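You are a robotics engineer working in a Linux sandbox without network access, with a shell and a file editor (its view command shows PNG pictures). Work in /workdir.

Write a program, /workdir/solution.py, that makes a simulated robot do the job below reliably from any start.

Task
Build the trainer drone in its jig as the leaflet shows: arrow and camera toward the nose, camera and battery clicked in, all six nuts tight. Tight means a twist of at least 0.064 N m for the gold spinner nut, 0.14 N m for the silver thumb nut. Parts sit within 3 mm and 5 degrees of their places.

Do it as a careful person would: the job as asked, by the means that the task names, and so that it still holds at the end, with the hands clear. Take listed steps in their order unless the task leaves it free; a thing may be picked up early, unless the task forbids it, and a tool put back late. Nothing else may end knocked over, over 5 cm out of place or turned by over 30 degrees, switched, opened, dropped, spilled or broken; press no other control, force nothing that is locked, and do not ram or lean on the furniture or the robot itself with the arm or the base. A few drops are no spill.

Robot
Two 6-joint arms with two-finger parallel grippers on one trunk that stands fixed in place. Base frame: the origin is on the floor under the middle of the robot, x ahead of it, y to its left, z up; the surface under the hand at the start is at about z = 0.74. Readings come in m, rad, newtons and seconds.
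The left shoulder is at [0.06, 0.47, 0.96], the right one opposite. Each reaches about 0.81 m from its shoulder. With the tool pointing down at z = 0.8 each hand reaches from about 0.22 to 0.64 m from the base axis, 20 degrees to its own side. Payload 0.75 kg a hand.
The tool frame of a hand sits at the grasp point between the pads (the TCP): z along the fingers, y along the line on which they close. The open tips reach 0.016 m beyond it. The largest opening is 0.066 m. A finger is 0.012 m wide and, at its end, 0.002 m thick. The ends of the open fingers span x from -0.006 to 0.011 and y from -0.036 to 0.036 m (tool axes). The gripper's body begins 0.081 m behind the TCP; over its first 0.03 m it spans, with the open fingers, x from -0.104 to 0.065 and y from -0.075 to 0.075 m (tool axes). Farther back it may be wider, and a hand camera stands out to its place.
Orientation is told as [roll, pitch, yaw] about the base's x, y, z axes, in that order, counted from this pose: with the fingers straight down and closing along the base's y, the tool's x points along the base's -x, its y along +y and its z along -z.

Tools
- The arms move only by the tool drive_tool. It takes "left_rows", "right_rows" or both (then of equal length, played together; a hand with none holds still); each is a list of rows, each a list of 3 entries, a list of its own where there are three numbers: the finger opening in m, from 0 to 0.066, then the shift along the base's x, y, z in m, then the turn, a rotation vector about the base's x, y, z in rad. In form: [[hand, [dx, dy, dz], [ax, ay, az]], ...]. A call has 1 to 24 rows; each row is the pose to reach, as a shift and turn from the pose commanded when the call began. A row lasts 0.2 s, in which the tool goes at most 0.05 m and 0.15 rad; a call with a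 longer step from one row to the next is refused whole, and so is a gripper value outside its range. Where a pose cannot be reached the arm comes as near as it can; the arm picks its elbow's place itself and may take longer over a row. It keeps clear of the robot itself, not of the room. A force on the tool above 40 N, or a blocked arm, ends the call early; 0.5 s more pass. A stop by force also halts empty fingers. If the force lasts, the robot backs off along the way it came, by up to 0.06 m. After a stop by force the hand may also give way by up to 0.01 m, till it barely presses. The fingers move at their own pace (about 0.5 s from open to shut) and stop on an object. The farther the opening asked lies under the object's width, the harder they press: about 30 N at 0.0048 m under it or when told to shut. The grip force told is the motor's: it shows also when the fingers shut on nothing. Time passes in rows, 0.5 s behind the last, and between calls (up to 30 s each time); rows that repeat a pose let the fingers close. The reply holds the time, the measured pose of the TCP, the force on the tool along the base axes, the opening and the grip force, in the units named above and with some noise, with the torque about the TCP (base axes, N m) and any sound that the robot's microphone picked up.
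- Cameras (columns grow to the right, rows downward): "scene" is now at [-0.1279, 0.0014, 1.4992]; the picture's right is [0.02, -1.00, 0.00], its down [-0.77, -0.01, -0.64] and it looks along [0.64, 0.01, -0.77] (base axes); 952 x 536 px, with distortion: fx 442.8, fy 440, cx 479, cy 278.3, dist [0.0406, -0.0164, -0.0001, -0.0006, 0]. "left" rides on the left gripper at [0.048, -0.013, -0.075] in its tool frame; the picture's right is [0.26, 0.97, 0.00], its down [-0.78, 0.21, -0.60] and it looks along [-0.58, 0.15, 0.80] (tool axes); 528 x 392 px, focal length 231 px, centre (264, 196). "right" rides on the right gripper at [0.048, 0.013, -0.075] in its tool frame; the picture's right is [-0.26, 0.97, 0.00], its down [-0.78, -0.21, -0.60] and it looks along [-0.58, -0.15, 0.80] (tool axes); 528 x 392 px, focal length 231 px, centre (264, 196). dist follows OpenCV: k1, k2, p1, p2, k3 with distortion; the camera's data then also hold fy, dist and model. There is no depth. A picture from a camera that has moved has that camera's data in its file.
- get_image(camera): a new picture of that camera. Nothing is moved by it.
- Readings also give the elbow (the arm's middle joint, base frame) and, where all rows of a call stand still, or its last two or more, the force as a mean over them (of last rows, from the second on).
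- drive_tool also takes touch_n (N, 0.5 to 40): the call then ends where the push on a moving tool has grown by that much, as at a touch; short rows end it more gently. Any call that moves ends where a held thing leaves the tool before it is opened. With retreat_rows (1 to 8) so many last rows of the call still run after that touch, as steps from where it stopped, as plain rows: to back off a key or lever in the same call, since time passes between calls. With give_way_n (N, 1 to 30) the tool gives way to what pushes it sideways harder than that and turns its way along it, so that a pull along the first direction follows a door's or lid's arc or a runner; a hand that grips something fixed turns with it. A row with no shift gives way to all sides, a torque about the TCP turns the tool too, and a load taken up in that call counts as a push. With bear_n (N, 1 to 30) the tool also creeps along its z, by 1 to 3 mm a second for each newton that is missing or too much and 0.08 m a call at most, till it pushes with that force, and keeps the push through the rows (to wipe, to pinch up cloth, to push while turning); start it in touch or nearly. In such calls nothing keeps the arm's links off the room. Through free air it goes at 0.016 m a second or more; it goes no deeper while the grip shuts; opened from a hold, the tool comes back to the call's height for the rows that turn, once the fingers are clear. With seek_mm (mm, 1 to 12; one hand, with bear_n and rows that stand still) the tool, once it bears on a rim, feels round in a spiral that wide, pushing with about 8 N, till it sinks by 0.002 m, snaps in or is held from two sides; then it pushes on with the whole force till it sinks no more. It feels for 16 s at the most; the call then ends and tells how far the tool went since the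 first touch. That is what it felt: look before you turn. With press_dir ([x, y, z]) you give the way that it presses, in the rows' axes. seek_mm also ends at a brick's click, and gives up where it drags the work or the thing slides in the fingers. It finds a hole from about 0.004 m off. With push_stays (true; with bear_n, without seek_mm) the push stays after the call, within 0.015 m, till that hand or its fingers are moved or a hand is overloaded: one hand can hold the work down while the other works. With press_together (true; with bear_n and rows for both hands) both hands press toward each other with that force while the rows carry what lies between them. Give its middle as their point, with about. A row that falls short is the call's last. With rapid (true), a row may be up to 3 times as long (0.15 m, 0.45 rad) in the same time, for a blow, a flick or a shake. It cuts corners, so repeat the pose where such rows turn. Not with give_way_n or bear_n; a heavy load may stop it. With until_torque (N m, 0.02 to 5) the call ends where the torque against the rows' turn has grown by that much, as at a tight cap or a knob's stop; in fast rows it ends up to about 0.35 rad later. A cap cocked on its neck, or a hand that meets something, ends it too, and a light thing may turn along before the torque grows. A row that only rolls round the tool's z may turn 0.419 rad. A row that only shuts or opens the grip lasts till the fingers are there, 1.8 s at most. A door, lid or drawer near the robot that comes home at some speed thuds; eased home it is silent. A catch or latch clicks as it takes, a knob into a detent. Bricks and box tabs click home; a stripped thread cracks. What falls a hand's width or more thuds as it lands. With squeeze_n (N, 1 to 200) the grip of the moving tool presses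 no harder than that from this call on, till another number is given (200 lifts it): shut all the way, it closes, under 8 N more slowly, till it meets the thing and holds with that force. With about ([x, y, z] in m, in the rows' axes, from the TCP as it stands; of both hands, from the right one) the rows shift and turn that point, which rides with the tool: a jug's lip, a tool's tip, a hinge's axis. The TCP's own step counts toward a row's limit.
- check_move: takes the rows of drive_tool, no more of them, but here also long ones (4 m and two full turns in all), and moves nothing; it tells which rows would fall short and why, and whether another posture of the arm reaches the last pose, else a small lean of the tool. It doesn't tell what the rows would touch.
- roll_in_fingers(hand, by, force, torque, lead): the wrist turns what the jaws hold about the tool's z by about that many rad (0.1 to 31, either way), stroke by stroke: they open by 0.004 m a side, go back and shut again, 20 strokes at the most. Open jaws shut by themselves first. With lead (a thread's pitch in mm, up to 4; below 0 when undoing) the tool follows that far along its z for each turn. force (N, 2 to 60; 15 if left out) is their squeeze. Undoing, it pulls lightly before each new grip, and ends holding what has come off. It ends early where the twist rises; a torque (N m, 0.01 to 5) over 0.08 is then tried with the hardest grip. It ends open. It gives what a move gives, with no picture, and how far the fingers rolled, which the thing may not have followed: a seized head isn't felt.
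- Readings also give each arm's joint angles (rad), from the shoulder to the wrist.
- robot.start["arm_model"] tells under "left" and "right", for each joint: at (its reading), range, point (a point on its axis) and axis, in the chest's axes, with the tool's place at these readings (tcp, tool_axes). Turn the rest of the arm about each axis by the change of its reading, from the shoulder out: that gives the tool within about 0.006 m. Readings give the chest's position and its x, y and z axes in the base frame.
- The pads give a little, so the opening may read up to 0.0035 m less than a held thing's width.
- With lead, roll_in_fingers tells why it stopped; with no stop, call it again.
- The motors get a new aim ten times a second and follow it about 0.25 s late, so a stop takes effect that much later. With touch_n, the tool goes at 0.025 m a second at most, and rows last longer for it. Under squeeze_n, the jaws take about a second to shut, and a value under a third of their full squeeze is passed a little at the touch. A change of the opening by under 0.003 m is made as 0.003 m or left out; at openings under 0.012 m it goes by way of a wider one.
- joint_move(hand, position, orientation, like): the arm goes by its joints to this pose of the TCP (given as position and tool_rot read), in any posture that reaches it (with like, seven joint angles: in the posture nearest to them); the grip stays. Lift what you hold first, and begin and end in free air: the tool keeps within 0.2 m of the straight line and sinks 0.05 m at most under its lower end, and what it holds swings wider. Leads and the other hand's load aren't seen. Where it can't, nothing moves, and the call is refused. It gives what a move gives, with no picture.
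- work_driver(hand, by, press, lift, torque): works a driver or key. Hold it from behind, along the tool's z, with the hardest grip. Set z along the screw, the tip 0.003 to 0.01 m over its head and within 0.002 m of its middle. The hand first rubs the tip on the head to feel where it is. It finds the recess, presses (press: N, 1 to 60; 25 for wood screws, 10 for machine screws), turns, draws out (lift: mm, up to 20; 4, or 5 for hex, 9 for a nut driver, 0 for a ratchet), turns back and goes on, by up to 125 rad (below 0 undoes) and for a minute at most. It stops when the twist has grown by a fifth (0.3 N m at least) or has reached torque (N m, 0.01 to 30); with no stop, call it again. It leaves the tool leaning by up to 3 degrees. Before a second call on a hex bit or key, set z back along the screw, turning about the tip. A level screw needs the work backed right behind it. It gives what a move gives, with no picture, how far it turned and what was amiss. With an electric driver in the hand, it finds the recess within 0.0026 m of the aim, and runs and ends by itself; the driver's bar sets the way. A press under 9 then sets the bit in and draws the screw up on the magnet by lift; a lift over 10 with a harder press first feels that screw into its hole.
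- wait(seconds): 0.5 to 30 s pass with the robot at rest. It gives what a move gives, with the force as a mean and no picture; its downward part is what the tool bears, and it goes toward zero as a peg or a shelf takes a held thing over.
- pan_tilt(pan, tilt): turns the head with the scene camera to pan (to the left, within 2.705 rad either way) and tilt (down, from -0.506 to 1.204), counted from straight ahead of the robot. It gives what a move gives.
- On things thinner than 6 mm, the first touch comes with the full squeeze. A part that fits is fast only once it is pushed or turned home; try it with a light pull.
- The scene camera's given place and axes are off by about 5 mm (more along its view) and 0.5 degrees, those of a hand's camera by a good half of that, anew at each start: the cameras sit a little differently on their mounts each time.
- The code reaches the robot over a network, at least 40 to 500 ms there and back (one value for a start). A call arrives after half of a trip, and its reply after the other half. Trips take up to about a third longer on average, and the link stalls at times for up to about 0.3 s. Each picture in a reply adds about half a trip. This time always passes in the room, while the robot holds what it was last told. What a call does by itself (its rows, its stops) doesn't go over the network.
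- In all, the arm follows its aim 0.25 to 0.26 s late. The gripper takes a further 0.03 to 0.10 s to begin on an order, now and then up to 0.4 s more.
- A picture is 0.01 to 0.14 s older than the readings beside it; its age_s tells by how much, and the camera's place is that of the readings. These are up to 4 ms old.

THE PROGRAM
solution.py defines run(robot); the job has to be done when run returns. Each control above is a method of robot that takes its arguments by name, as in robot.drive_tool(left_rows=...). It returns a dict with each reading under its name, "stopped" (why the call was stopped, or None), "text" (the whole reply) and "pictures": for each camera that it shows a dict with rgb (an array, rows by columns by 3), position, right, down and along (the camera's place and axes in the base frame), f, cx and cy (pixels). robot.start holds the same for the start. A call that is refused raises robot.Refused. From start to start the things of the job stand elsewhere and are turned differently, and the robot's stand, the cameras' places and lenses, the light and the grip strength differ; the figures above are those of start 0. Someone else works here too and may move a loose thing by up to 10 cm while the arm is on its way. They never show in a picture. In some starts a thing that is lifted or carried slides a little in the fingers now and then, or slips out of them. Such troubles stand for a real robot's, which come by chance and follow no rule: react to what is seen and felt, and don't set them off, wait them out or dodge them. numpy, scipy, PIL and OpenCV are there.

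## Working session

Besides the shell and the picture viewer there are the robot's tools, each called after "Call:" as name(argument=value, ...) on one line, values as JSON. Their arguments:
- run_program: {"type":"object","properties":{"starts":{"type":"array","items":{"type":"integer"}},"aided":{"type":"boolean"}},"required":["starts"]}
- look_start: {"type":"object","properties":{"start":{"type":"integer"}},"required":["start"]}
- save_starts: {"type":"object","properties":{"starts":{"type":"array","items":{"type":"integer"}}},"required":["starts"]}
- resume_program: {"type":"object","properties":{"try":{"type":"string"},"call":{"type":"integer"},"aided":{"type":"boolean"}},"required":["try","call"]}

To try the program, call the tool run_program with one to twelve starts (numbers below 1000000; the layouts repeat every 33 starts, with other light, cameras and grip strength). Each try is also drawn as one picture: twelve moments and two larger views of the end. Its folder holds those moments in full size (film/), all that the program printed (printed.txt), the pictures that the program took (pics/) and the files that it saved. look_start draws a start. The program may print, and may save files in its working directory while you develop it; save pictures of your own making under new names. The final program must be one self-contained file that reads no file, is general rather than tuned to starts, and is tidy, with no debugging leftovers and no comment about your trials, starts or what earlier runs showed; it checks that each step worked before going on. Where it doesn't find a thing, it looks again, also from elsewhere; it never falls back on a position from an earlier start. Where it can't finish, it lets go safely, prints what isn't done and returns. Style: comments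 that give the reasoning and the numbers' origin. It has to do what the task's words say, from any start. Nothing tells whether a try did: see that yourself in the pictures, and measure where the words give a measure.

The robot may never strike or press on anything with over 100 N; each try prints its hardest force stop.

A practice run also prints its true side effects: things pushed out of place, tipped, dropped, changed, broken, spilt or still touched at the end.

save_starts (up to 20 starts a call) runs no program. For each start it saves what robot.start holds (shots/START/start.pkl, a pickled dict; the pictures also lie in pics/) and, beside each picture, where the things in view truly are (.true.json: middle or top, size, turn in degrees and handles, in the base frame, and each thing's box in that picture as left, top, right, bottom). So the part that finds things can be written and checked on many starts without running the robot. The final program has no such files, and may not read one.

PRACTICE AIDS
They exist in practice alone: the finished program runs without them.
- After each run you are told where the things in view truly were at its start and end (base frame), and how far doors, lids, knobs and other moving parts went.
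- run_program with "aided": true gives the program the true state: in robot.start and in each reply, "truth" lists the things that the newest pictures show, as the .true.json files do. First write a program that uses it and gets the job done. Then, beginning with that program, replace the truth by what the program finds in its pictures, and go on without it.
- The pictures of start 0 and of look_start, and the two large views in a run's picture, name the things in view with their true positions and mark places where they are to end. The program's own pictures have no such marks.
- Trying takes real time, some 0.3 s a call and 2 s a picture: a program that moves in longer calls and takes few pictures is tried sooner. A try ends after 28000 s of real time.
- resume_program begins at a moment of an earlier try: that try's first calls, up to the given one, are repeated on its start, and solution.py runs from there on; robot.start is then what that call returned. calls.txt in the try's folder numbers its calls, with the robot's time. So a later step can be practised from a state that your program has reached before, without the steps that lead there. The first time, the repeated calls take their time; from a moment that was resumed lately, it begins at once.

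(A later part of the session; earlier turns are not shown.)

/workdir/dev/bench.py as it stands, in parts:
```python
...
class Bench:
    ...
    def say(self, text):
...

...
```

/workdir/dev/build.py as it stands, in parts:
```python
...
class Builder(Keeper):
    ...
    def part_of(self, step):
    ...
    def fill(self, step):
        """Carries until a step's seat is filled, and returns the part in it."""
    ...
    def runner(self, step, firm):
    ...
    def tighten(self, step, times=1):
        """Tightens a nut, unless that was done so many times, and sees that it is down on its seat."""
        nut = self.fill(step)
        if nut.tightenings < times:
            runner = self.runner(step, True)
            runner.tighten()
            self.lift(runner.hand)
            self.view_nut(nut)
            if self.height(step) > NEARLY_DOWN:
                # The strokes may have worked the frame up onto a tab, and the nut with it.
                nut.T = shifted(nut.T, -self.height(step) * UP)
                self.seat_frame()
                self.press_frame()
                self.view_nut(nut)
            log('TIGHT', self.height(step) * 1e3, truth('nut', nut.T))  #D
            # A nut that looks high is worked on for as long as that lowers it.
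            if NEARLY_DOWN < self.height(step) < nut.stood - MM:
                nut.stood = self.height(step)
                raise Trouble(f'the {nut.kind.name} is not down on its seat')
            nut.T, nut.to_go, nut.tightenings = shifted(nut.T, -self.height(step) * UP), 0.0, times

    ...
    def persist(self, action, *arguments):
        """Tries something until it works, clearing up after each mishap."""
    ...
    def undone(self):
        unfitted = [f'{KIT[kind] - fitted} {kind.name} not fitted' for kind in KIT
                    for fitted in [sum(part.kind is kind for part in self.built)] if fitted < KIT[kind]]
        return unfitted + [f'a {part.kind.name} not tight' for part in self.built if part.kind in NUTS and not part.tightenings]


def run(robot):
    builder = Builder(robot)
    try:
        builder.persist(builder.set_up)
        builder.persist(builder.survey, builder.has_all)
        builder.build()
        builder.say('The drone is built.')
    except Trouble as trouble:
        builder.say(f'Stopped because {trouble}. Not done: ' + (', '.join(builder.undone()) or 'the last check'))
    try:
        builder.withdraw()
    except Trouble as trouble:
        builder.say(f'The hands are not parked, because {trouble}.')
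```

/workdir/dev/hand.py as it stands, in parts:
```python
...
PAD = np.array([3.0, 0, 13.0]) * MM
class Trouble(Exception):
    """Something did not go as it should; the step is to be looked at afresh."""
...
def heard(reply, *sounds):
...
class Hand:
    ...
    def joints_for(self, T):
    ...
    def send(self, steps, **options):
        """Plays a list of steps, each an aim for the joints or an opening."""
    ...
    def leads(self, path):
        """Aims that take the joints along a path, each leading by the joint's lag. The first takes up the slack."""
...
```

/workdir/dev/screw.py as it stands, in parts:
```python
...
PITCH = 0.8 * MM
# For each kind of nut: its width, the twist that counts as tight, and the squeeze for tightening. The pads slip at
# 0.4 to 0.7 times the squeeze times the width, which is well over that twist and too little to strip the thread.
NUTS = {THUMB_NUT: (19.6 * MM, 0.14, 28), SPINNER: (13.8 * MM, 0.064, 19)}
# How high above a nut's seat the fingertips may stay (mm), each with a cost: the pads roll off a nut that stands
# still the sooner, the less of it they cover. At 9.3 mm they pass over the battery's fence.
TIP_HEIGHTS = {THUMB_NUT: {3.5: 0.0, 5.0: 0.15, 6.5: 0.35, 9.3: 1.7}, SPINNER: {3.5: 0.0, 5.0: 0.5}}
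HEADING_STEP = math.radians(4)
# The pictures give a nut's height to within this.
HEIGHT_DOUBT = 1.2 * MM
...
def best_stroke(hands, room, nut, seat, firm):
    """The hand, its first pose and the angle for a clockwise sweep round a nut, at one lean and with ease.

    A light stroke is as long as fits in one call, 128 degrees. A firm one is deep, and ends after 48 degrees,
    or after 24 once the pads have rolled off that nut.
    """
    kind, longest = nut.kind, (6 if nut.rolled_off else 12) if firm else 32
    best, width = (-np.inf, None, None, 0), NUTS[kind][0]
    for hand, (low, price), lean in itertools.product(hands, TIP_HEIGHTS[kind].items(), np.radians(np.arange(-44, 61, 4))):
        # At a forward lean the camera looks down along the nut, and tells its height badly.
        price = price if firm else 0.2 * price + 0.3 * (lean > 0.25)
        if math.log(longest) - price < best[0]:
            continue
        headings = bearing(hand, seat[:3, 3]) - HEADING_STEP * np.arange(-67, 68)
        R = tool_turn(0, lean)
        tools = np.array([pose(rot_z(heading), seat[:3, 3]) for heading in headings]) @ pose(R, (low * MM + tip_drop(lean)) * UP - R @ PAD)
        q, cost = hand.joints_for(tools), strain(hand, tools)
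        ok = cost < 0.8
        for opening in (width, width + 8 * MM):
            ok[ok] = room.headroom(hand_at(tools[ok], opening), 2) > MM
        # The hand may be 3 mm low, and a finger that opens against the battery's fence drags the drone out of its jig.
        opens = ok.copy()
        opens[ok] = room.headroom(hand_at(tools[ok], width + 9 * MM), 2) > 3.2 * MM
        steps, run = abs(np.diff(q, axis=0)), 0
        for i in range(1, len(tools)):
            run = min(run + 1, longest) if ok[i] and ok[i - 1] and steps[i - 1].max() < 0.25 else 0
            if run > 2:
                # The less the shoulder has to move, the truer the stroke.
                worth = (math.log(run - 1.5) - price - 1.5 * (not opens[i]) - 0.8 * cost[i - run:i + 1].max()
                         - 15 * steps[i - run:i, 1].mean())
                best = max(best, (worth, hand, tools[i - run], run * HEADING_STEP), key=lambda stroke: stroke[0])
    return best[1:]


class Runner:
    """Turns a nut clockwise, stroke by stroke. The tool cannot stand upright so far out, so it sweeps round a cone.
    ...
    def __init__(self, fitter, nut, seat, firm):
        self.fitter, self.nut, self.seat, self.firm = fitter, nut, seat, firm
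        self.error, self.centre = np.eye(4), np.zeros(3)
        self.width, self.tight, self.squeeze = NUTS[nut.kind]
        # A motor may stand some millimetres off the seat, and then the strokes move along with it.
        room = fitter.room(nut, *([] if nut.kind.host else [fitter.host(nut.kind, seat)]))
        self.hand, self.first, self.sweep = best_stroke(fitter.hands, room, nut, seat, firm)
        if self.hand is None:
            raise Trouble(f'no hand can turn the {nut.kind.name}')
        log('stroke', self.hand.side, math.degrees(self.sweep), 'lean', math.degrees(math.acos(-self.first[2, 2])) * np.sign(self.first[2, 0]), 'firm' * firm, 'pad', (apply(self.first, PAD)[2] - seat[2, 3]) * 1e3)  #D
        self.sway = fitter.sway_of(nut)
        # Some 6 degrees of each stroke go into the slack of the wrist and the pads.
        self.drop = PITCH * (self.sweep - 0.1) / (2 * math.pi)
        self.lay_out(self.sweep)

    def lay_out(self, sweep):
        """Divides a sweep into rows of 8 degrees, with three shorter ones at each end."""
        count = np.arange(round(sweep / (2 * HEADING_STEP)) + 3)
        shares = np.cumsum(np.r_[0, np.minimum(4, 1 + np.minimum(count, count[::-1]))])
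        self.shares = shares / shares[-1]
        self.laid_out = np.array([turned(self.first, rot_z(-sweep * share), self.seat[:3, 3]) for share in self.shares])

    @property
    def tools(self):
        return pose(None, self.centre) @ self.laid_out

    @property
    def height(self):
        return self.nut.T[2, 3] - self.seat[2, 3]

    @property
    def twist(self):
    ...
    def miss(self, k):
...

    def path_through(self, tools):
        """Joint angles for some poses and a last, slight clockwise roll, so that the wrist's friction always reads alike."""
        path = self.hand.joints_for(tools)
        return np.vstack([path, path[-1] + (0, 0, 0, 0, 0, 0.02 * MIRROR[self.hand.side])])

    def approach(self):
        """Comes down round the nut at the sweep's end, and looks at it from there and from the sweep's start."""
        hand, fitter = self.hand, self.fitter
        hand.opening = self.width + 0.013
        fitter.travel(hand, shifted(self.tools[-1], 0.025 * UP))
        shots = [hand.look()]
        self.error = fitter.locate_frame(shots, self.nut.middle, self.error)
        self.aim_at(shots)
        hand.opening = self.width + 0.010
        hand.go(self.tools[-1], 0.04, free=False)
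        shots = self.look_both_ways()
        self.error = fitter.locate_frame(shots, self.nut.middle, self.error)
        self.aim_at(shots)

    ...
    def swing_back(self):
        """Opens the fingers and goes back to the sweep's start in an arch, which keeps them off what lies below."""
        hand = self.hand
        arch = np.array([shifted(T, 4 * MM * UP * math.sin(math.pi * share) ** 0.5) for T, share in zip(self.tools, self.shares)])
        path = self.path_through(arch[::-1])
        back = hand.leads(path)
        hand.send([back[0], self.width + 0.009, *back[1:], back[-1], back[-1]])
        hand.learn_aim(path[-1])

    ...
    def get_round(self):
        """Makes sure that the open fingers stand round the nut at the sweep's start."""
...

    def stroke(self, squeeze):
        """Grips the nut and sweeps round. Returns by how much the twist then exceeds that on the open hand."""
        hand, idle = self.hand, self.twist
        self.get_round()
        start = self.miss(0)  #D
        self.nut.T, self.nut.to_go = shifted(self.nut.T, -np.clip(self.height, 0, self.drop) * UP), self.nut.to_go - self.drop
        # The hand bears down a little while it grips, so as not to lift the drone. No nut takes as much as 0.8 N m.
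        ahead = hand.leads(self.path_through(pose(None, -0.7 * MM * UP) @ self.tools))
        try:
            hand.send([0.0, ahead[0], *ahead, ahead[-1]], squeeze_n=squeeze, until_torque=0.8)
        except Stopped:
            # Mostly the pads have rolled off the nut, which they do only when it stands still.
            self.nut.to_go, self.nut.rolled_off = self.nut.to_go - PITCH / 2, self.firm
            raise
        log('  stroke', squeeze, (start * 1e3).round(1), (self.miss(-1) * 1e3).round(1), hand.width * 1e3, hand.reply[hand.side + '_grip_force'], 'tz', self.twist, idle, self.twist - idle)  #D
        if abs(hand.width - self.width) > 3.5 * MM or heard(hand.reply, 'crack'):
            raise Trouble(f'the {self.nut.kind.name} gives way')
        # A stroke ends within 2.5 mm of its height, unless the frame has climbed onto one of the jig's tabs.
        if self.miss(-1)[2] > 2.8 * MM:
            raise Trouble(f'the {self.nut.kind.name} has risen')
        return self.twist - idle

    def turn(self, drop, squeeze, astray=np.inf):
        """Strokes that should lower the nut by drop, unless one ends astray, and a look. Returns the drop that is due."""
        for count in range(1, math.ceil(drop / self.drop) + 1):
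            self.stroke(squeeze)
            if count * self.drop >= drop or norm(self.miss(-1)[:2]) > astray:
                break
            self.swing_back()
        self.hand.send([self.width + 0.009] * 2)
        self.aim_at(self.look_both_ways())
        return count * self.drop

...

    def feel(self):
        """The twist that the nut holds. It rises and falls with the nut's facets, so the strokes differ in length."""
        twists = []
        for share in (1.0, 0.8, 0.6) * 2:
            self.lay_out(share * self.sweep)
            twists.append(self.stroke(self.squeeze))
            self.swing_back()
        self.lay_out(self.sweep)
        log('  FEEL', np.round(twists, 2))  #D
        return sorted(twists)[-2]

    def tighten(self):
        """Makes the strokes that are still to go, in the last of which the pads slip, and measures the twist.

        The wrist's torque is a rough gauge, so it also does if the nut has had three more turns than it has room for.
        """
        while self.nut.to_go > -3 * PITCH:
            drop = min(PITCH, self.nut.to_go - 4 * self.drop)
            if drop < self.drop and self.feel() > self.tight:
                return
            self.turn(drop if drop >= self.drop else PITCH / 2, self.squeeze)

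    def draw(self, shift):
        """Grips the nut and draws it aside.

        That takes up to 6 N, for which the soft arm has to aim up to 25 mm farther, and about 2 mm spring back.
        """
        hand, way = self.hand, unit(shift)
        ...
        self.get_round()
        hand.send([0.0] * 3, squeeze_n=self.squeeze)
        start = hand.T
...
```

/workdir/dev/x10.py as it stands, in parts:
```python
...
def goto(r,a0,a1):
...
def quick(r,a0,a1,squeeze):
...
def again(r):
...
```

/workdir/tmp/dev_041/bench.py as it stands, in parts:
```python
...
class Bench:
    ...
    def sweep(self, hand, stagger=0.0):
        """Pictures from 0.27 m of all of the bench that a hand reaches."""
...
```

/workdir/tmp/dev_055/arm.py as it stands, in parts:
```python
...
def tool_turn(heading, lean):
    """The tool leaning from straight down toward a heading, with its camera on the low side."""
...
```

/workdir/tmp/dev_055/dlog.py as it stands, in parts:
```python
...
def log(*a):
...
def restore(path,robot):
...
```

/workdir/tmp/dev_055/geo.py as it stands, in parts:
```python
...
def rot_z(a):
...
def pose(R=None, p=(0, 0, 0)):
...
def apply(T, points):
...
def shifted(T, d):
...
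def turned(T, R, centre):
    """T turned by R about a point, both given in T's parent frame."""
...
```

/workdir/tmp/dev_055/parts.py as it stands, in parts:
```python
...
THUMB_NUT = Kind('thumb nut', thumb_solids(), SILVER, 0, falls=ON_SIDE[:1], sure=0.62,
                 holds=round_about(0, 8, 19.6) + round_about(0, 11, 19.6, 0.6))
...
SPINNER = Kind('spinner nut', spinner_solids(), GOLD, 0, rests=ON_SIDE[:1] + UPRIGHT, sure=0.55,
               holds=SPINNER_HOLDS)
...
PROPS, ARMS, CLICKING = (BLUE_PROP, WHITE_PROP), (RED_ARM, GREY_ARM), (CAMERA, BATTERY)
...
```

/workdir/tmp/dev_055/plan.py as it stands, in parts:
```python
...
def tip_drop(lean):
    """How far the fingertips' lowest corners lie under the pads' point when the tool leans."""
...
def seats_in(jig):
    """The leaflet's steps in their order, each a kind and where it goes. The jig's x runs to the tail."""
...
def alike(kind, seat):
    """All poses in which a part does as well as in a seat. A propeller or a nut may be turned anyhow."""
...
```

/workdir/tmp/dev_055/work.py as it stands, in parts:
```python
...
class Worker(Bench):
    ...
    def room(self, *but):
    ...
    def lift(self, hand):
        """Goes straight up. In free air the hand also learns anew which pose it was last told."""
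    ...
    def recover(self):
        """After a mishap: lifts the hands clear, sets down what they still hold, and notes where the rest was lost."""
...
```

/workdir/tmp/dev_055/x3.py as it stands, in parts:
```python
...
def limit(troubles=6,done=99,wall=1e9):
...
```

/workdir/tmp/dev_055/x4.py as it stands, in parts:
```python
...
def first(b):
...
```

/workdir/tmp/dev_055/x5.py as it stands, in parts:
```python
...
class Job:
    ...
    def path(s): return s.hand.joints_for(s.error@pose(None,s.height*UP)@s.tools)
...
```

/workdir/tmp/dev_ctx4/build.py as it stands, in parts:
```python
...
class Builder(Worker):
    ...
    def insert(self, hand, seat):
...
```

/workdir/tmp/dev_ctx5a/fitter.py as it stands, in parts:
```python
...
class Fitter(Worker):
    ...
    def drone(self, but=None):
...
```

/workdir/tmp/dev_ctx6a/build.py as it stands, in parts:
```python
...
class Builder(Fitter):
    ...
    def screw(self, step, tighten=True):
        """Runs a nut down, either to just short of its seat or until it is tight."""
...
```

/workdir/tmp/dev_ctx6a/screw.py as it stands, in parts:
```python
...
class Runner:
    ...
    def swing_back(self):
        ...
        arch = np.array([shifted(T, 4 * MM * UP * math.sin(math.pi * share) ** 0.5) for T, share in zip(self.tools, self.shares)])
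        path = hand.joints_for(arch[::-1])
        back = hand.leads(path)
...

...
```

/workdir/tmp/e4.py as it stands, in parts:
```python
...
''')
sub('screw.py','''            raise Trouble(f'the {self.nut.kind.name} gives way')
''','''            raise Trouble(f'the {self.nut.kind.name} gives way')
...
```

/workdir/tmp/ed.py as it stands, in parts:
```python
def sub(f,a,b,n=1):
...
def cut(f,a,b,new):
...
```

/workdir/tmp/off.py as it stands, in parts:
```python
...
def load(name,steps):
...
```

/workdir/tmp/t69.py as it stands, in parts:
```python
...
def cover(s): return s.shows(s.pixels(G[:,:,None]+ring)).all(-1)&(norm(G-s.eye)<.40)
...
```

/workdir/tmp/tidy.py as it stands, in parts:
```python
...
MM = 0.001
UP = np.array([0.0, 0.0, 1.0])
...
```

```bash
cd /workdir/tmp; cp -r ../dev dev_pre060; cat > e110.py <<'E'
from ed import *
cut('screw.py','# For each kind of nut','HEADING_STEP =','''# For each kind of nut: its width, the twist that counts as tight, and the squeeze for tightening. The pads slip at
# about half the squeeze times the width, which is nearly twice that twist and too little to strip the thread.
NUTS = {THUMB_NUT: (19.6 * MM, 0.14, 28), SPINNER: (13.8 * MM, 0.064, 19)}
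# How high above a nut's seat the fingertips may stay (mm), each with a cost: the pads roll off a nut that stands
# still the sooner, the less of it they cover. The battery's fence is 7 mm high.
TIP_HEIGHTS = {THUMB_NUT: {3.5: 0.0, 5.0: 0.15, 6.5: 0.35, 8.0: 0.9, 9.3: 1.7}, SPINNER: {3.5: 0.0, 5.0: 0.5}}
''')
cut('screw.py','    A light stroke is as long','    best, width =','''    A light stroke is as long as fits in one call, 128 degrees. A firm one is deep, and spans the 45 degrees from one of
    the nut's flats to the next. Under 36 degrees it might miss the edge of a flat, which is what takes the twist.
    """
    kind, (shortest, longest) = nut.kind, (9, 12) if firm else (9, 32)
''')
sub('screw.py','''        R = tool_turn(0, lean)
        tools = np.array([pose(rot_z(heading), seat[:3, 3]) for heading in headings]) @ pose(R, (low * MM + tip_drop(lean)) * UP - R @ PAD)
''','''        R = tool_turn(0, lean)
        # A leaning finger ends in a V. Pushed on by 4 mm, it covers both edges of a flat alike.
        pad = (low * MM + tip_drop(lean)) * UP + PUSH * R[:, 2] * (1, 1, 0)
        tools = np.array([pose(rot_z(heading), seat[:3, 3]) for heading in headings]) @ pose(R, pad - R @ PAD)
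''')
sub('screw.py','HEADING_STEP =','PUSH = 4 * MM\nHEADING_STEP =')
sub('screw.py','''                worth = (math.log(run - 1.5) - price - 1.5 * (not opens[i]) - 0.8 * cost[i - run:i + 1].max()
                         - 15 * steps[i - run:i, 1].mean())''','''                worth = (math.log(run - 1.5) - 4 * (run < shortest) - price - 1.5 * (not opens[i])
                         - 0.8 * cost[i - run:i + 1].max() - 15 * steps[i - run:i, 1].mean())''')
cut('screw.py','        self.lay_out(self.sweep)\n\n    def lay_out','    @property\n    def height','''        # A stroke is divided into rows of 8 degrees, with three shorter ones at each end.
        count = np.arange(round(self.sweep / (2 * HEADING_STEP)) + 3)
        shares = np.cumsum(np.r_[0, np.minimum(4, 1 + np.minimum(count, count[::-1]))])
        self.shares = shares / shares[-1]

    def along(self, shares, up=0.0):
        """The tool's poses at some shares of the sweep."""
        return np.array([shifted(turned(self.first, rot_z(-self.sweep * share), self.seat[:3, 3]), self.centre + up * UP)
                         for share in shares])

    @property
    def tools(self):
        return self.along(self.shares)

''')
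cut('screw.py','    def path_through','    def approach','')
sub('screw.py','path = self.path_through(arch[::-1])','path = hand.joints_for(arch[::-1])')
cut('screw.py','    def stroke(self, squeeze):','    def turn(self','''    def sweep_round(self, opening, stepwise, **options):
        """Sweeps round in one call, or in calls of 6 degrees. Returns the grip's width and the twist after each."""
        hand, readings = self.hand, []
        # The hand bears down a little, so as not to lift the drone.
        shares = np.linspace(0, 1, round(self.sweep / 0.105) + 1) if stepwise else self.shares
        first, *ahead = hand.leads(hand.joints_for(self.along(shares, -0.7 * MM)))
        calls = [[aim] for aim in ahead] if stepwise else [[*ahead, ahead[-1]]]
        calls[0][:0] = opening, first, first
        for steps in calls:
            hand.send(steps, **options)
            readings.append((hand.width, self.twist))
        hand.doubt += 0.05 * (len(calls) - 1)
        return np.transpose(readings)

    def stroke(self, squeeze, stepwise=False):
        """Grips the nut and sweeps round."""
        hand = self.hand
        self.get_round()
        start = self.miss(0)  #D
        self.nut.T, self.nut.to_go = shifted(self.nut.T, -np.clip(self.height, 0, self.drop) * UP), self.nut.to_go - self.drop
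        try:
            # No nut takes as much as 0.8 N m.
            readings = self.sweep_round(0.0, stepwise, squeeze_n=squeeze, until_torque=0.8)
        except Stopped:
            # Mostly the pads have rolled off the nut, which they do only when it stands still.
            self.nut.to_go -= PITCH / 2
            raise
        log('  stroke', squeeze, (start * 1e3).round(1), (self.miss(-1) * 1e3).round(1), (readings[0] * 1e4).round().astype(int), (readings[1] * 100).round().astype(int))  #D
        if abs(hand.width - self.width) > 3.5 * MM or heard(hand.reply, 'crack'):
            raise Trouble(f'the {self.nut.kind.name} gives way')
        # A stroke ends within 2.5 mm of its height, unless the frame has climbed onto one of the jig's tabs.
        if self.miss(-1)[2] > 2.8 * MM:
            raise Trouble(f'the {self.nut.kind.name} has risen')
        return readings

''')
cut('screw.py','    def feel(self):','    def draw(self','''    def feel(self):
        """The twist that the nut holds, or 0 if it still turns with the pads.

        On a nut that stands still the pads ride over its corners, and the grip's width changes by 0.5 mm or more.
        The twist is then taken against the same steps of the open hand, which show the wrist's own friction.
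        """
        twists = []
        for _ in range(2):
            widths, twist = self.stroke(self.squeeze, True)
            self.swing_back()
            if np.ptp(widths) < 0.25 * MM:
                return 0.0
            twists.append(twist)
        beyond = np.mean(twists, 0) - self.sweep_round(self.width + 0.009, True)[1]
        self.swing_back()
        log('  FEEL', (beyond * 100).round().astype(int))  #D
        return max(beyond[1:] + beyond[:-1]) / 2

    def tighten(self):
        """Turns the nut until it holds its twist, or has had three more turns than it has room for. Returns the twist."""
        while True:
            twist = self.feel()
            if twist > self.tight or self.nut.to_go < -3 * PITCH:
                return twist
            self.turn(PITCH if self.nut.to_go > HEIGHT_DOUBT + PITCH else PITCH / 2, self.squeeze)

''')
E
python e110.py; cd ..; grep -n "rolled_off\|was_down" dev/*.py | cut -c1-150; grep -n -B3 -A12 "^class Part" dev/bench.py; cat tmp/o5.py
```

```text
dev/bench.py:13:    to_go, stood, tightenings, draws, was_down, rolled_off = 4 * MM, np.inf, 0, 0, False, False
dev/build.py:249:            runner.nut.was_down = True
dev/screw.py:210:            if stalls > 2 and self.nut.was_down:
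2-#--
3-
4-
5:class Part:
6-    """A thing at pose T. Once built in, it has the number of its step.
7-
8-    Of a nut: to_go is how far down it is yet to be turned, and stood how high it last looked when it was thought tight.
9-    Of a propeller: spins tells that its blades may have turned since they were last seen.
10-    """
11-
12-    inspected, nudged, step, spins = False, False, None, False
13-    to_go, stood, tightenings, draws, was_down, rolled_off = 4 * MM, np.inf, 0, 0, False, False
14-
15-    def __init__(self, kind, T, match=1.0):
16-        self.kind, self.T, self.match = kind, T, match
17-
from off import *
for s in sys.argv[1:]:
    b=load(f'055_start{s}',11);o=[]
    for step,n in ((9,11),(10,11),(16,20),(17,20),(18,20),(19,20)):
        fill(b,n);nut=b.built[step];seat=seats_in(b.jig)[step][1]
        for p in b.built: p.spins=p.kind in PROPS
        for r in (False,True):
            nut.rolled_off=r;R=Runner(b,nut,seat,True);lean=math.acos(-R.first[2,2])
            o.append(f'{R.hand.side[0]}{math.degrees(R.sweep):2.0f}/{math.degrees(lean):2.0f}/{(apply(R.first,PAD)[2]-seat[2,3]-tip_drop(lean))*1e3:.1f}'+(' |' if r else '>'))
    print(s,b.jig[:2,3].round(2),*o,flush=True)
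```

```bash
cd /workdir/tmp; cat > e111.py <<'E'
from ed import *
sub('bench.py','''    Of a nut: to_go is how far down it is yet to be turned, and stood how high it last looked when it was thought tight.
''','''    Of a nut: to_go is how far down it is yet to be turned, stood how high it last looked when it was thought tight,
    was_down tells that it has run down its thread, and twist is what it was last felt to hold.
''')
sub('bench.py',"to_go, stood, tightenings, draws, was_down, rolled_off = 4 * MM, np.inf, 0, 0, False, False","to_go, stood, was_down, twist, tightenings, draws = 4 * MM, np.inf, False, 0.0, 0, 0")
sub('build.py',"""            runner.tighten()
""","""            nut.twist = runner.tighten()
            self.say(f'The {nut.kind.name} is felt to hold {nut.twist:.2f} N m.')
""")
sub('build.py',"""        return unfitted + [f'a {part.kind.name} not tight' for part in self.built if part.kind in NUTS and not part.tightenings]
""","""        return unfitted + [f'a {part.kind.name} not felt to be tight' for part in self.built
                           if part.kind in NUTS and part.twist < NUTS[part.kind][1]]
""")
sub('build.py',"""        builder.say('The drone is built.')
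""","""        builder.say(', but '.join(['The drone is built', *builder.undone()]) + '.')
""")
E
python e111.py; cat off.py; cat > o5.py <<'E'
from off import *
import screw
screw.PUSH=float(sys.argv[1])*MM
for s in sys.argv[2:]:
    s,*xy=s.split(',')
    b=load(f'055_start{s}',11);o=[]
    if xy:
        d=np.array([float(xy[0]),float(xy[1]),b.jig[2,3]])-b.jig[:3,3];b.fixtures[0].T=shifted(b.fixtures[0].T,d);b.fixtures[1:]=[]
        if not isinstance(getattr(type(b),'jig',None),property): b.jig=b.fixtures[0].T
        b.built=[]
    b.loose=[]
    for step,n,firm in ((9,11,0),(10,11,0),(9,11,1),(10,11,1),(16,20,1),(17,20,1),(18,20,1),(19,20,1)):
        fill(b,n);nut=b.built[step];seat=seats_in(b.jig)[step][1]
        for p in b.built: p.spins=p.kind in PROPS
        R=Runner(b,nut,seat,bool(firm));lean=math.acos(-R.first[2,2])
        o.append(f'{R.hand.side[0]}{math.degrees(R.sweep):3.0f}/{math.degrees(lean)*np.sign(R.first[2,0]):3.0f}/{(apply(R.first,PAD)[2]-seat[2,3]-tip_drop(lean))*1e3:.1f} |')
    print(s,b.jig[:2,3].round(2),*o,flush=True)
E
time (python o5.py 4 169 170 171 172 173 174 169,.55,0 > o5a.txt & python o5.py 4 175 176 177 178 179 180 169,.55,-.05 > o5b.txt; wait); cat o5a.txt o5b.txt
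```

```text
"""offline replay of a try's pictures: calibrates from its first pictures"""
import sys,glob,os,json,pickle
sys.path.insert(0,'/workdir/dev')
from build import *
import dlog,time
from PIL import Image
def pic(run,n):
    f=glob.glob(f'{run}/pics/{n:03d}_*.png')[0];p=json.load(open(f[:-4]+'.json'));p['rgb']=np.array(Image.open(f).convert('RGB'));return f[:-4].split('_')[-1],p
class Fake:
    class Refused(Exception): pass
    def __init__(s,run):
        s.run=run;s.start=pickle.load(open(f'/workdir/shots/{run.split("start")[-1]}/start.pkl','rb'));s.r=dict(s.start);s.r['stopped']=None
        s.N=sorted({int(os.path.basename(f).split('_')[0]) for f in glob.glob(run+'/pics/*.png')})[1:];s.i=0
    def drive_tool(s,**k):
        for side in('left','right'):
            if side+'_rows' in k:
                o,d,a=k[side+'_rows'][-1];s.r[side+'_width']=o;s.r[side+'_position']=np.add(s.r[side+'_position'],d)
                s.r[side+'_tool_rot']=(Rotation.from_rotvec(a)*Rotation.from_euler('xyz',s.r[side+'_tool_rot'])).as_euler('xyz')
        return dict(s.r)
    def joint_move(s,hand,position,orientation,like):
        s.r[hand+'_position']=position;s.r[hand+'_tool_rot']=orientation;return dict(s.r)
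    def pan_tilt(s,**k): return dict(s.r)
    def get_image(s,camera):
        c,p=pic(s.run,s.N[s.i]);s.i+=1
        assert c==camera,(c,camera,s.N[s.i-1])
        return dict(s.r,pictures={c:p})
def load(name,steps):
    run=glob.glob(f'/workdir/runs/{name}*')[0];r=Fake(run);f=f'/workdir/tmp/off_{name}.pkl'
    if os.path.exists(f):
        u=dlog.U(open(f,'rb'));u.robot=r;b=u.load();b.robot=r
    else:
        b=Builder(r);b.set_up();b.robot=None
        for h in b.hands: h.robot=None
        dlog.P(open(f,'wb')).dump(b)
    b.run=run;fill(b,steps);return b
def fill(b,steps):
    b.built=[]
    for k,(kind,T) in enumerate(seats_in(b.jig)[:steps]):
        p=Part(kind,T);p.step=k;b.built.append(p)
def shot(b,n,width=WIDEST):
    c,p=pic(b.run,n);h=next(h for h in b.hands if h.side==c);h.width=width;return Shot(h,p)
def give(b,*ns):
    b.overlook=lambda *a,**k:[shot(b,n) for n in ns]
169 [ 0.5  -0.05] r112/-40/9.3 | r128/ -4/9.3 | r 44/-36/6.5 | r 40/-28/6.5 | l 48/-40/3.5 | r 48/-20/3.5 | l 48/  0/3.5 | r 48/  0/3.5 |
170 [0.45 0.  ] r112/-40/9.3 | r128/-12/9.3 | r 44/ 36/6.5 | r 48/-28/6.5 | l 48/-16/3.5 | r 48/-16/3.5 | l 48/  0/3.5 | r 48/  0/3.5 |
171 [ 0.55 -0.  ] r 56/-48/9.3 | r116/-40/9.3 | r 48/-48/9.3 | r 40/-36/6.5 | l 48/-44/3.5 | r 48/-40/3.5 | l 48/  0/3.5 | r 48/  0/3.5 |
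172 [ 0.5  -0.15] r128/-12/9.3 | r128/  0/9.3 | r 40/-16/5.0 | r 40/ 16/5.0 | r 48/-32/3.5 | r 48/ -8/3.5 | r 48/  0/3.5 | r 48/  0/3.5 |
173 [0.51 0.  ] r 80/-44/9.3 | r128/-32/9.3 | r 36/-44/6.5 | r 48/-36/6.5 | l 48/-32/3.5 | r 48/-32/3.5 | l 48/  0/3.5 | r 48/  0/3.5 |
174 [0.45 0.  ] r112/-40/9.3 | r128/-12/9.3 | r 40/ 36/6.5 | r 48/-32/6.5 | l 48/-16/3.5 | r 48/-20/3.5 | l 48/  0/3.5 | r 48/  0/3.5 |
169 [0.55 0.  ] r 56/-48/9.3 | r120/-40/9.3 | r 48/-48/9.3 | r 36/-36/6.5 | l 48/-40/3.5 | r 48/-40/3.5 | l 48/  0/3.5 | r 48/  0/3.5 |
175 [0.5  0.01] r 88/-44/9.3 | r128/-32/9.3 | r 40/-44/6.5 | r 48/ 32/6.5 | l 48/-28/3.5 | r 48/-32/3.5 | l 48/  0/3.5 | r 48/  0/3.5 |
176 [ 0.55 -0.05] r 80/-44/9.3 | r128/-32/9.3 | r 44/-44/6.5 | r 44/-28/6.5 | l 40/-48/3.5 | r 48/-36/3.5 | l 48/-12/3.5 | r 48/  0/3.5 |
177 [ 0.5 -0.1] r128/-36/9.3 | r128/  0/9.3 | r 48/-28/6.5 | r 36/  4/5.0 | l 48/-48/3.5 | r 48/-12/3.5 | r 48/ -8/3.5 | r 48/  0/3.5 |
178 [ 0.51 -0.05] r104/-36/9.3 | r128/ -8/9.3 | r 40/-36/6.5 | r 48/-28/6.5 | l 48/-40/3.5 | r 48/-24/3.5 | l 48/  0/3.5 | r 48/  0/3.5 |
179 [ 0.56 -0.05] r 80/-44/9.3 | r128/-32/9.3 | r 40/-44/6.5 | r 48/ 32/6.5 | l 40/-48/3.5 | r 48/-36/3.5 | l 48/-12/3.5 | r 48/  0/3.5 |
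180 [0.5  0.05] l 40/ 40/6.5 | l128/ -4/9.3 | l 40/-44/6.5 | l 48/-36/6.5 | l 48/-24/3.5 | r 48/-40/3.5 | l 48/  0/3.5 | r 48/ -4/3.5 |
169 [ 0.55 -0.05] r 88/-44/9.3 | r128/-28/9.3 | r 44/-44/6.5 | r 44/ 32/6.5 | l 48/-48/3.5 | r 48/-36/3.5 | l 48/ -8/3.5 | r 48/  0/3.5 |
real	0m33.219s
user	0m57.399s
sys	0m0.494s
```

```bash
cd /workdir/tmp; cat > e112.py <<'E'
from ed import *
sub('screw.py',"TIP_HEIGHTS[kind].items(), np.radians(np.arange(-44, 61, 4))):","TIP_HEIGHTS[kind].items(), LEANS):")
sub('screw.py','HEADING_STEP =','LEANS = np.radians(np.arange(-44, 61, 4))\nHEADING_STEP =')
E
python e112.py; cd ..; cat >> dev/x10.py <<'E'
import screw
def guard(b,f,*a):
    try: return f(*a)
    except Trouble as e: log('TROUBLE',e);b.recover();return None
def rolloff(b,push,lean):
    keep=screw.PUSH,screw.LEANS,screw.TIP_HEIGHTS
    screw.PUSH,screw.LEANS,screw.TIP_HEIGHTS=push*MM,np.radians([lean]),{THUMB_NUT:{8.0:0}}
    try:
        r=b.runner(10,True);log('ROLLOFF push',push)
        for up in (0,1,1,1,1):
            r.centre=r.centre+up*MM*UP;log('tips at',(apply(r.tools[0],PAD)[2]-r.seat[2,3]-tip_drop(math.radians(lean)))*1e3,'error',r.error[2,3]*1e3)
            r.swing_back() if 0 else goto(r,0,.01)
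            r.stroke(28);r.swing_back();r.stroke(28,True);r.swing_back()
        b.lift(r.hand)
    finally: screw.PUSH,screw.LEANS,screw.TIP_HEIGHTS=keep
def feel(b,step,undo=0):
    r=b.runner(step,True)
    if undo:
        for k in range(undo): goto(r,0,r.sweep);quick(r,r.sweep,0,30)
        again(r);r.nut.to_go=1.2*MM
        for k in range(2): log('FREE FELT',step,r.feel())
    log('FELT',step,r.tighten());b.lift(r.hand)
def new(b):
    guard(b,feel,b,10);guard(b,feel,b,17);guard(b,feel,b,16,6)
    b.persist(b.do,19)
    for push in (4,0): guard(b,rolloff,b,push,44)
    raise dlog.Done
E
cat > tmp/g3.py <<'E'
import sys;sys.path.insert(0,'/workdir/dev')
from build import *
import dlog,screw
b=dlog.restore('/workdir/runs/054_start161/marks/2352.pkl',None)
nut=b.part_of(10);seat=seats_in(b.jig)[10][1];room=b.room(nut)
for push in (4,0):
  for lean in (-44,-40,40,44,48):
    screw.PUSH,screw.LEANS,screw.TIP_HEIGHTS=push*MM,np.radians([lean]),{THUMB_NUT:{8.0:0}}
    h,T,s=best_stroke(b.hands,room,nut,seat,True)
    print(push,lean,h and (h.side,round(math.degrees(s)),round(math.degrees(math.acos(-T[2,2]))*np.sign(T[2,0])),T[:3,2].round(2)))
E
python tmp/g3.py
```

```text
4 -44 ('right', 40, 44, array([ 0.66,  0.23, -0.72]))
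4 -40 ('right', 44, 40, array([ 0.59,  0.25, -0.77]))
4 40 ('right', 44, -40, array([ 0.59,  0.25, -0.77]))
4 44 ('right', 44, -44, array([ 0.64,  0.27, -0.72]))
4 48 ('right', 44, -48, array([ 0.68,  0.29, -0.67]))
0 -44 ('right', 48, 44, array([ 0.67,  0.18, -0.72]))
0 -40 ('right', 48, 40, array([ 0.62,  0.17, -0.77]))
0 40 ('right', 48, -40, array([ 0.61,  0.21, -0.77]))
0 44 ('right', 48, -44, array([ 0.67,  0.18, -0.72]))
0 48 ('right', 48, -48, array([ 0.72,  0.19, -0.67]))
```

```bash
cd /workdir; cat > solution.py <<'E'
import sys; sys.path.insert(0, '/workdir/dev')
import x3,x10
def run(robot): x3.run(robot, resume='054_start161/marks/2352.pkl', then=x10.new, stop=x3.limit(8,99,20))
E
cd dev; python -c "import x10"
```

```text
(no output)
```

Call:
resume_program(try="054_start161", call=2352, aided=false)

```text
start 161: the program ran to its end; ended at 6806 s after 307 calls; force stops 0; side effects: none; picture: runs/060_start161/film.png
truly, at the start (base frame, m): bottom plate middle [0.604, -0.265, 0.777], turned 81.0 degrees; red motor arm middle [0.353, -0.204, 0.76], turned -23.0 degrees; red motor arm middle [0.392, -0.331, 0.76], turned -89.0 degrees; grey motor arm middle [0.608, -0.547, 0.76], turned 13.0 degrees; grey motor arm middle [0.391, -0.486, 0.76], turned -132.0 degrees; clamp plate middle [0.619, -0.367, 0.763], turned -97.0 degrees; autopilot board middle [0.461, -0.225, 0.748], turned -64.0 degrees; battery plate middle [0.553, -0.469, 0.755], turned -84.0 degrees; white propeller middle [0.454, 0.327, 0.764], turned 0.0 degrees; blue propeller middle [0.586, 0.329, 0.764], turned 0.0 degrees; white propeller middle [0.448, 0.164, 0.747], turned 27.0 degrees; blue propeller middle [0.586, 0.193, 0.764], turned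 0.0 degrees; yellow camera middle [0.641, -0.086, 0.751], turned 35.0 degrees; silver thumb nut middle [0.645, 0.092, 0.746], turned -31.0 degrees; silver thumb nut middle [0.349, 0.226, 0.746], turned 61.0 degrees; trainer battery middle [0.358, -0.063, 0.756], turned -168.0 degrees
truly, at the end (base frame, m): bottom plate middle [0.494, -0.05, 0.791], turned -90.0 degrees; red motor arm middle [0.453, 0.003, 0.787], turned 134.0 degrees; red motor arm middle [0.452, -0.102, 0.787], turned -136.0 degrees; grey motor arm middle [0.556, -0.104, 0.787], turned -48.0 degrees; grey motor arm middle [0.559, 0.002, 0.787], turned 43.0 degrees; clamp plate middle [0.505, -0.05, 0.787], turned -90.0 degrees; autopilot board middle [0.505, -0.05, 0.783], turned -90.0 degrees; battery plate middle [0.506, -0.05, 0.808], turned 90.0 degrees; white propeller middle [0.416, 0.025, 0.796], turned -97.0 degrees; blue propeller middle [0.404, -0.144, 0.796], turned -151.0 degrees; white propeller middle [0.59, -0.155, 0.796], turned -85.0 degrees; blue propeller middle [0.602, 0.049, 0.796], turned 61.0 degrees; yellow camera middle [0.427, -0.05, 0.781], turned -90.0 degrees; silver thumb nut middle [0.454, -0.05, 0.812], turned -104.0 degrees; trainer battery middle [0.505, -0.05, 0.822], turned 90.0 degrees; gold spinner nut middle [0.417, -0.136, 0.809], turned 167.0 degrees
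```

```bash
cd /workdir; cp tmp/sol_055.py solution.py; d=$(ls -d runs/*_start161 | tail -1); echo $d; grep "stroke\|FE\|TROUBLE\|STOP\|ROLL\|tips\|again\|TIGHT\|Error\|END\|felt\| nut " $d/out.txt | grep -v "stroke 10" | sed 's/  */ /g' | cut -c1-170
```

```text
runs/060_start161
2352 stroke right 40.00 lean 36.00 firm pad 11.87
2357 nut 0.00 -> [-0.5 0.3 0.4] 
2361 nut 0.36 -> [-0.6 0.3 0.9] 
2361 again [2.442 1.518 1.188]
2371 stroke 28 [0.4 0.7 0.4] [-1. 1.4 0.1] [180 176 178 182 185 189 189] [-14 3 41 40 31 35 19]
2379 stroke 28 [ 0.9 -0.4 1. ] [-0.9 1.3 0.6] [182 178 178 182 185 187 189] [-14 -6 35 37 36 22 21]
2388 FEEL [-7 7 20 21 27 19 11]
2388 FELT 10 0.24
2389 stroke right 48.00 lean -24.00 firm pad 8.27
2392 nut 0.00 -> [-2.8 -2.9 0.2] 
2396 nut 0.20 -> [-2.5 -2.9 0.3] 
2404 stroke 19 [-0.5 -0.7 -2.4] [-0.7 -1.2 -1.3] [131 131 128 126 128 130 131 131] [-1 0 -4 3 8 10 3 0]
2413 stroke 19 [-0.3 -0.1 -0.9] [ 0.3 -1.5 -1.1] [131 131 128 126 128 130 131 131] [-1 -1 -6 3 6 7 6 1]
2423 FEEL [ 2 5 -1 9 16 17 8 11]
2423 FELT 17 0.16
2424 stroke left 48.00 lean -36.00 firm pad 8.87
2429 nut 0.00 -> [ 3.9 -4.7 -0. ] 
2433 nut -0.05 -> [ 3.6 -3.8 -0.4] 
2449 nut -0.43 -> [ 2.2 -2. -0.1] 
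2457 stroke 19 [ 1.4 -1.2 -0. ] [ 0.3 0.2 -0.5] [126 126 126 126 126 126 126 126] [-5 -5 -7 0 -6 -4 -7 -8]
2458 FREE FELT 16 0.00
2466 stroke 19 [-0.9 1.3 -0.2] [ 0.3 0.1 -0.1] [126 126 126 126 126 126 126 126] [-11 -5 -7 -5 -10 -1 -1 -11]
2467 FREE FELT 16 0.00
2475 stroke 19 [-0.2 0.4 0. ] [ 0.5 0.7 -0.1] [126 126 126 126 126 126 126 126] [ -4 -2 -5 1 -7 -5 -4 -11]
2477 stroke 19 [-0.6 -0.3 -0.3] [0.9 0.4 0.8] [126] [-10]
2479 stroke 19 [0.6 0. 0.9] [0.5 0.6 0.8] [126] [-11]
2481 stroke 19 [ 0. 0.3 -0.3] [ 1.3 -0.1 -0.1] [131] [1]
2483 stroke 19 [-0.2 -0. 0.5] [0.9 0.6 0.2] [131] [1]
2485 stroke 19 [-0.9 0.5 0.5] [1.4 0.5 0.2] [131] [3]
2489 nut -0.07 -> [ 1.7 -1.7 -0.2] 
2497 stroke 19 [ 1. 0.2 -1.1] [ 0.8 1.1 -0.6] [131 131 131 128 128 128 130 131] [ 9 -6 -2 -4 2 3 7 5]
2506 stroke 19 [-0.4 -0.4 0.2] [1.6 0.2 0.1] [131 131 131 128 126 128 130 131] [ 4 0 -1 -2 -1 6 6 7]
2516 FEEL [13 -1 4 3 7 13 14 11]
2516 FELT 16 0.13
2523 inspect spinner nut [-1.7 -1.0 0.4 | -6.2 3.6 0.2] 0.57 foot -1.00 tilt 6.22 at [0.41 0.433 0.747]
2523 move spinner nut left 2.73 True [413.1 -134.6 803.1 | -0.2 -0.1 58.0] hold [0. 0. 6.5] lean 35.98
2545 stroke right 128.00 lean 0.00 pad 6.50
2549 nut 4.58 -> [-2.3 2.4 4.6] 
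2553 nut 4.59 -> [-2.4 2. 5.3] 
2568 nut 3.64 -> [-2.1 1.6 3.7] 
2583 nut 2.02 -> [-1.6 1. 2.2] 
2598 nut 0.59 -> [-2. 0.4 0.6] 
2599 stroke right 48.00 lean 0.00 firm pad 6.50
2601 nut 0.60 -> [-1.2 -0. 0.9] 
2605 nut 0.92 -> [-1.3 0.3 0.8] 
2613 stroke 19 [ 0. -0.3 0.1] [-0.3 0.7 -0.1] [126 128 130 131 131 131 130 128] [17 16 9 14 14 6 -2 7]
2622 stroke 19 [-0.4 -1. 0.1] [-0.6 0.4 0.1] [126 128 130 131 131 131 130 128] [12 17 10 16 13 12 5 -4]
2632 FEEL [ 7 16 0 9 7 -1 -3 -2]
 6752 s The spinner nut is felt to hold 0.11 N m.
2637 TIGHT -0.18 
2637 stroke right 44.00 lean -44.00 firm pad 13.63
2639 nut 0.71 -> [-1.5 0.8 1.3] 
2643 nut 1.29 -> [-1.2 0.5 0.6] 
2643 ROLLOFF push 4
2643 tips at 8.33 error 2.23
2645 STOP drive_tool stopped in row 13 (right hand): the held thing left the tool; the commanded pose is now the measured one
2645 TROUBLE the right hand was stopped: stopped in row 13 (right hand): the held thing left the tool; the commanded pose is now the measured one
2648 stroke right 48.00 lean -44.00 firm pad 13.63
2650 nut 0.51 -> [-1.4 0.8 0.7] 
2654 nut 0.74 -> [-0.3 0.4 0.1] 
2654 ROLLOFF push 0
2654 tips at 8.78 error 4.04
2656 STOP drive_tool stopped in row 10 (right hand): the held thing left the tool; the commanded pose is now the measured one
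2656 TROUBLE the right hand was stopped: stopped in row 10 (right hand): the held thing left the tool; the commanded pose is now the measured one
2659 END rss 166 cpu 16.34 clock 6805.90 wall 448.47
```

```bash
cd /workdir/tmp; cat > e113.py <<'E'
from ed import *
sub('screw.py',"self.along(shares, -0.7 * MM)","self.along(shares, -BEAR)")
sub('screw.py','HEADING_STEP =','BEAR = 0.7 * MM\nHEADING_STEP =')
E
python e113.py; cd ..; cat >> dev/x10.py <<'E'
def rolloff2(b,push,lean,bear,ups):
    keep=screw.PUSH,screw.LEANS,screw.TIP_HEIGHTS,screw.BEAR
    screw.PUSH,screw.LEANS,screw.TIP_HEIGHTS,screw.BEAR=push*MM,np.radians([lean]),{THUMB_NUT:{8.0:0}},bear*MM
    try:
        r=b.runner(10,True);log('ROLLOFF push',push,'bear',bear);z=r.centre[2]
        for low in ups:
            r.centre=np.r_[r.centre[:2],z+(low-8)*MM];log('tips at',low,z*1e3)
            goto(r,0,.01);goto(r,.01,0)
            r.stroke(28);r.swing_back();r.stroke(28);r.swing_back()
        b.lift(r.hand)
    finally: screw.PUSH,screw.LEANS,screw.TIP_HEIGHTS,screw.BEAR=keep
def heights(b):
    for push,bear in ((4,.7),(0,.7),(7,.7),(4,5),(7,5)): guard(b,rolloff2,b,push,44,bear,(5.5,6.5,7.5,8.5,9.5,10.5) if bear<1 else (7.5,8.5,9.5,10.5))
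    raise dlog.Done
E
cat > solution.py <<'E'
import sys; sys.path.insert(0, '/workdir/dev')
import x3,x10
def run(robot): x3.run(robot, resume='054_start161/marks/2352.pkl', then=x10.heights, stop=x3.limit(8,99,20))
E
cat > tmp/o7.py <<'E'
from off import *
import screw
for s in sys.argv[1:]:
    b=load(f'055_start{s}',11);b.loose=[];nut=b.built[9];seat=seats_in(b.jig)[9][1];room=b.room(nut)
    for push in (0,4,7,10):
        o=[]
        for low in (3.5,5,6.5,8):
            screw.PUSH,screw.TIP_HEIGHTS=push*MM,{THUMB_NUT:{low:0}}
            h,T,sw=best_stroke(b.hands,room,nut,seat,True)
            o.append(f'{low}: '+(f'{h.side[0]}{math.degrees(sw):3.0f}/{math.degrees(math.acos(-T[2,2]))*np.sign(T[2,0]):3.0f} az{math.degrees(math.atan2(T[1,2],T[0,2])):4.0f}' if h else '-'))
        print(s,b.jig[:2,3].round(2),push,*o,sep=' | ',flush=True)
E
cd tmp; (python o7.py 171 173 176 180 > o7.txt 2>&1 &)
```

```text
(no output)
```

Call:
resume_program(try="054_start161", call=2352, aided=false)

```text
start 161: the program ran to its end; ended at 6328 s after 84 calls; force stops 0; side effects: none; picture: runs/061_start161/film.png
truly, at the start (base frame, m): bottom plate middle [0.604, -0.265, 0.777], turned 81.0 degrees; red motor arm middle [0.353, -0.204, 0.76], turned -23.0 degrees; red motor arm middle [0.392, -0.331, 0.76], turned -89.0 degrees; grey motor arm middle [0.608, -0.547, 0.76], turned 13.0 degrees; grey motor arm middle [0.391, -0.486, 0.76], turned -132.0 degrees; clamp plate middle [0.619, -0.367, 0.763], turned -97.0 degrees; autopilot board middle [0.461, -0.225, 0.748], turned -64.0 degrees; battery plate middle [0.553, -0.469, 0.755], turned -84.0 degrees; white propeller middle [0.454, 0.327, 0.764], turned 0.0 degrees; blue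 propeller middle [0.586, 0.329, 0.764], turned 0.0 degrees; white propeller middle [0.448, 0.164, 0.747], turned 27.0 degrees; blue propeller middle [0.586, 0.193, 0.764], turned 0.0 degrees; yellow camera middle [0.641, -0.086, 0.751], turned 35.0 degrees; silver thumb nut middle [0.645, 0.092, 0.746], turned -31.0 degrees; silver thumb nut middle [0.349, 0.226, 0.746], turned 61.0 degrees; trainer battery middle [0.358, -0.063, 0.756], turned -168.0 degrees
truly, at the end (base frame, m): bottom plate middle [0.493, -0.05, 0.791], turned -90.0 degrees; red motor arm middle [0.454, 0.003, 0.787], turned 134.0 degrees; red motor arm middle [0.452, -0.102, 0.787], turned -136.0 degrees; grey motor arm middle [0.556, -0.104, 0.787], turned -48.0 degrees; grey motor arm middle [0.56, 0.001, 0.787], turned 42.0 degrees; clamp plate middle [0.505, -0.05, 0.787], turned -90.0 degrees; autopilot board middle [0.506, -0.05, 0.783], turned -90.0 degrees; battery plate middle [0.505, -0.05, 0.808], turned 90.0 degrees; white propeller middle [0.416, 0.025, 0.796], turned -100.0 degrees; blue propeller middle [0.404, -0.143, 0.796], turned -155.0 degrees; white propeller middle [0.589, -0.155, 0.796], turned -88.0 degrees; blue propeller middle [0.603, 0.048, 0.796], turned 60.0 degrees; yellow camera middle [0.427, -0.05, 0.781], turned -90.0 degrees; silver thumb nut middle [0.557, -0.05, 0.812], turned -167.0 degrees; silver thumb nut middle [0.453, -0.05, 0.812], turned -107.0 degrees; trainer battery middle [0.505, -0.05, 0.822], turned 90.0 degrees
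```

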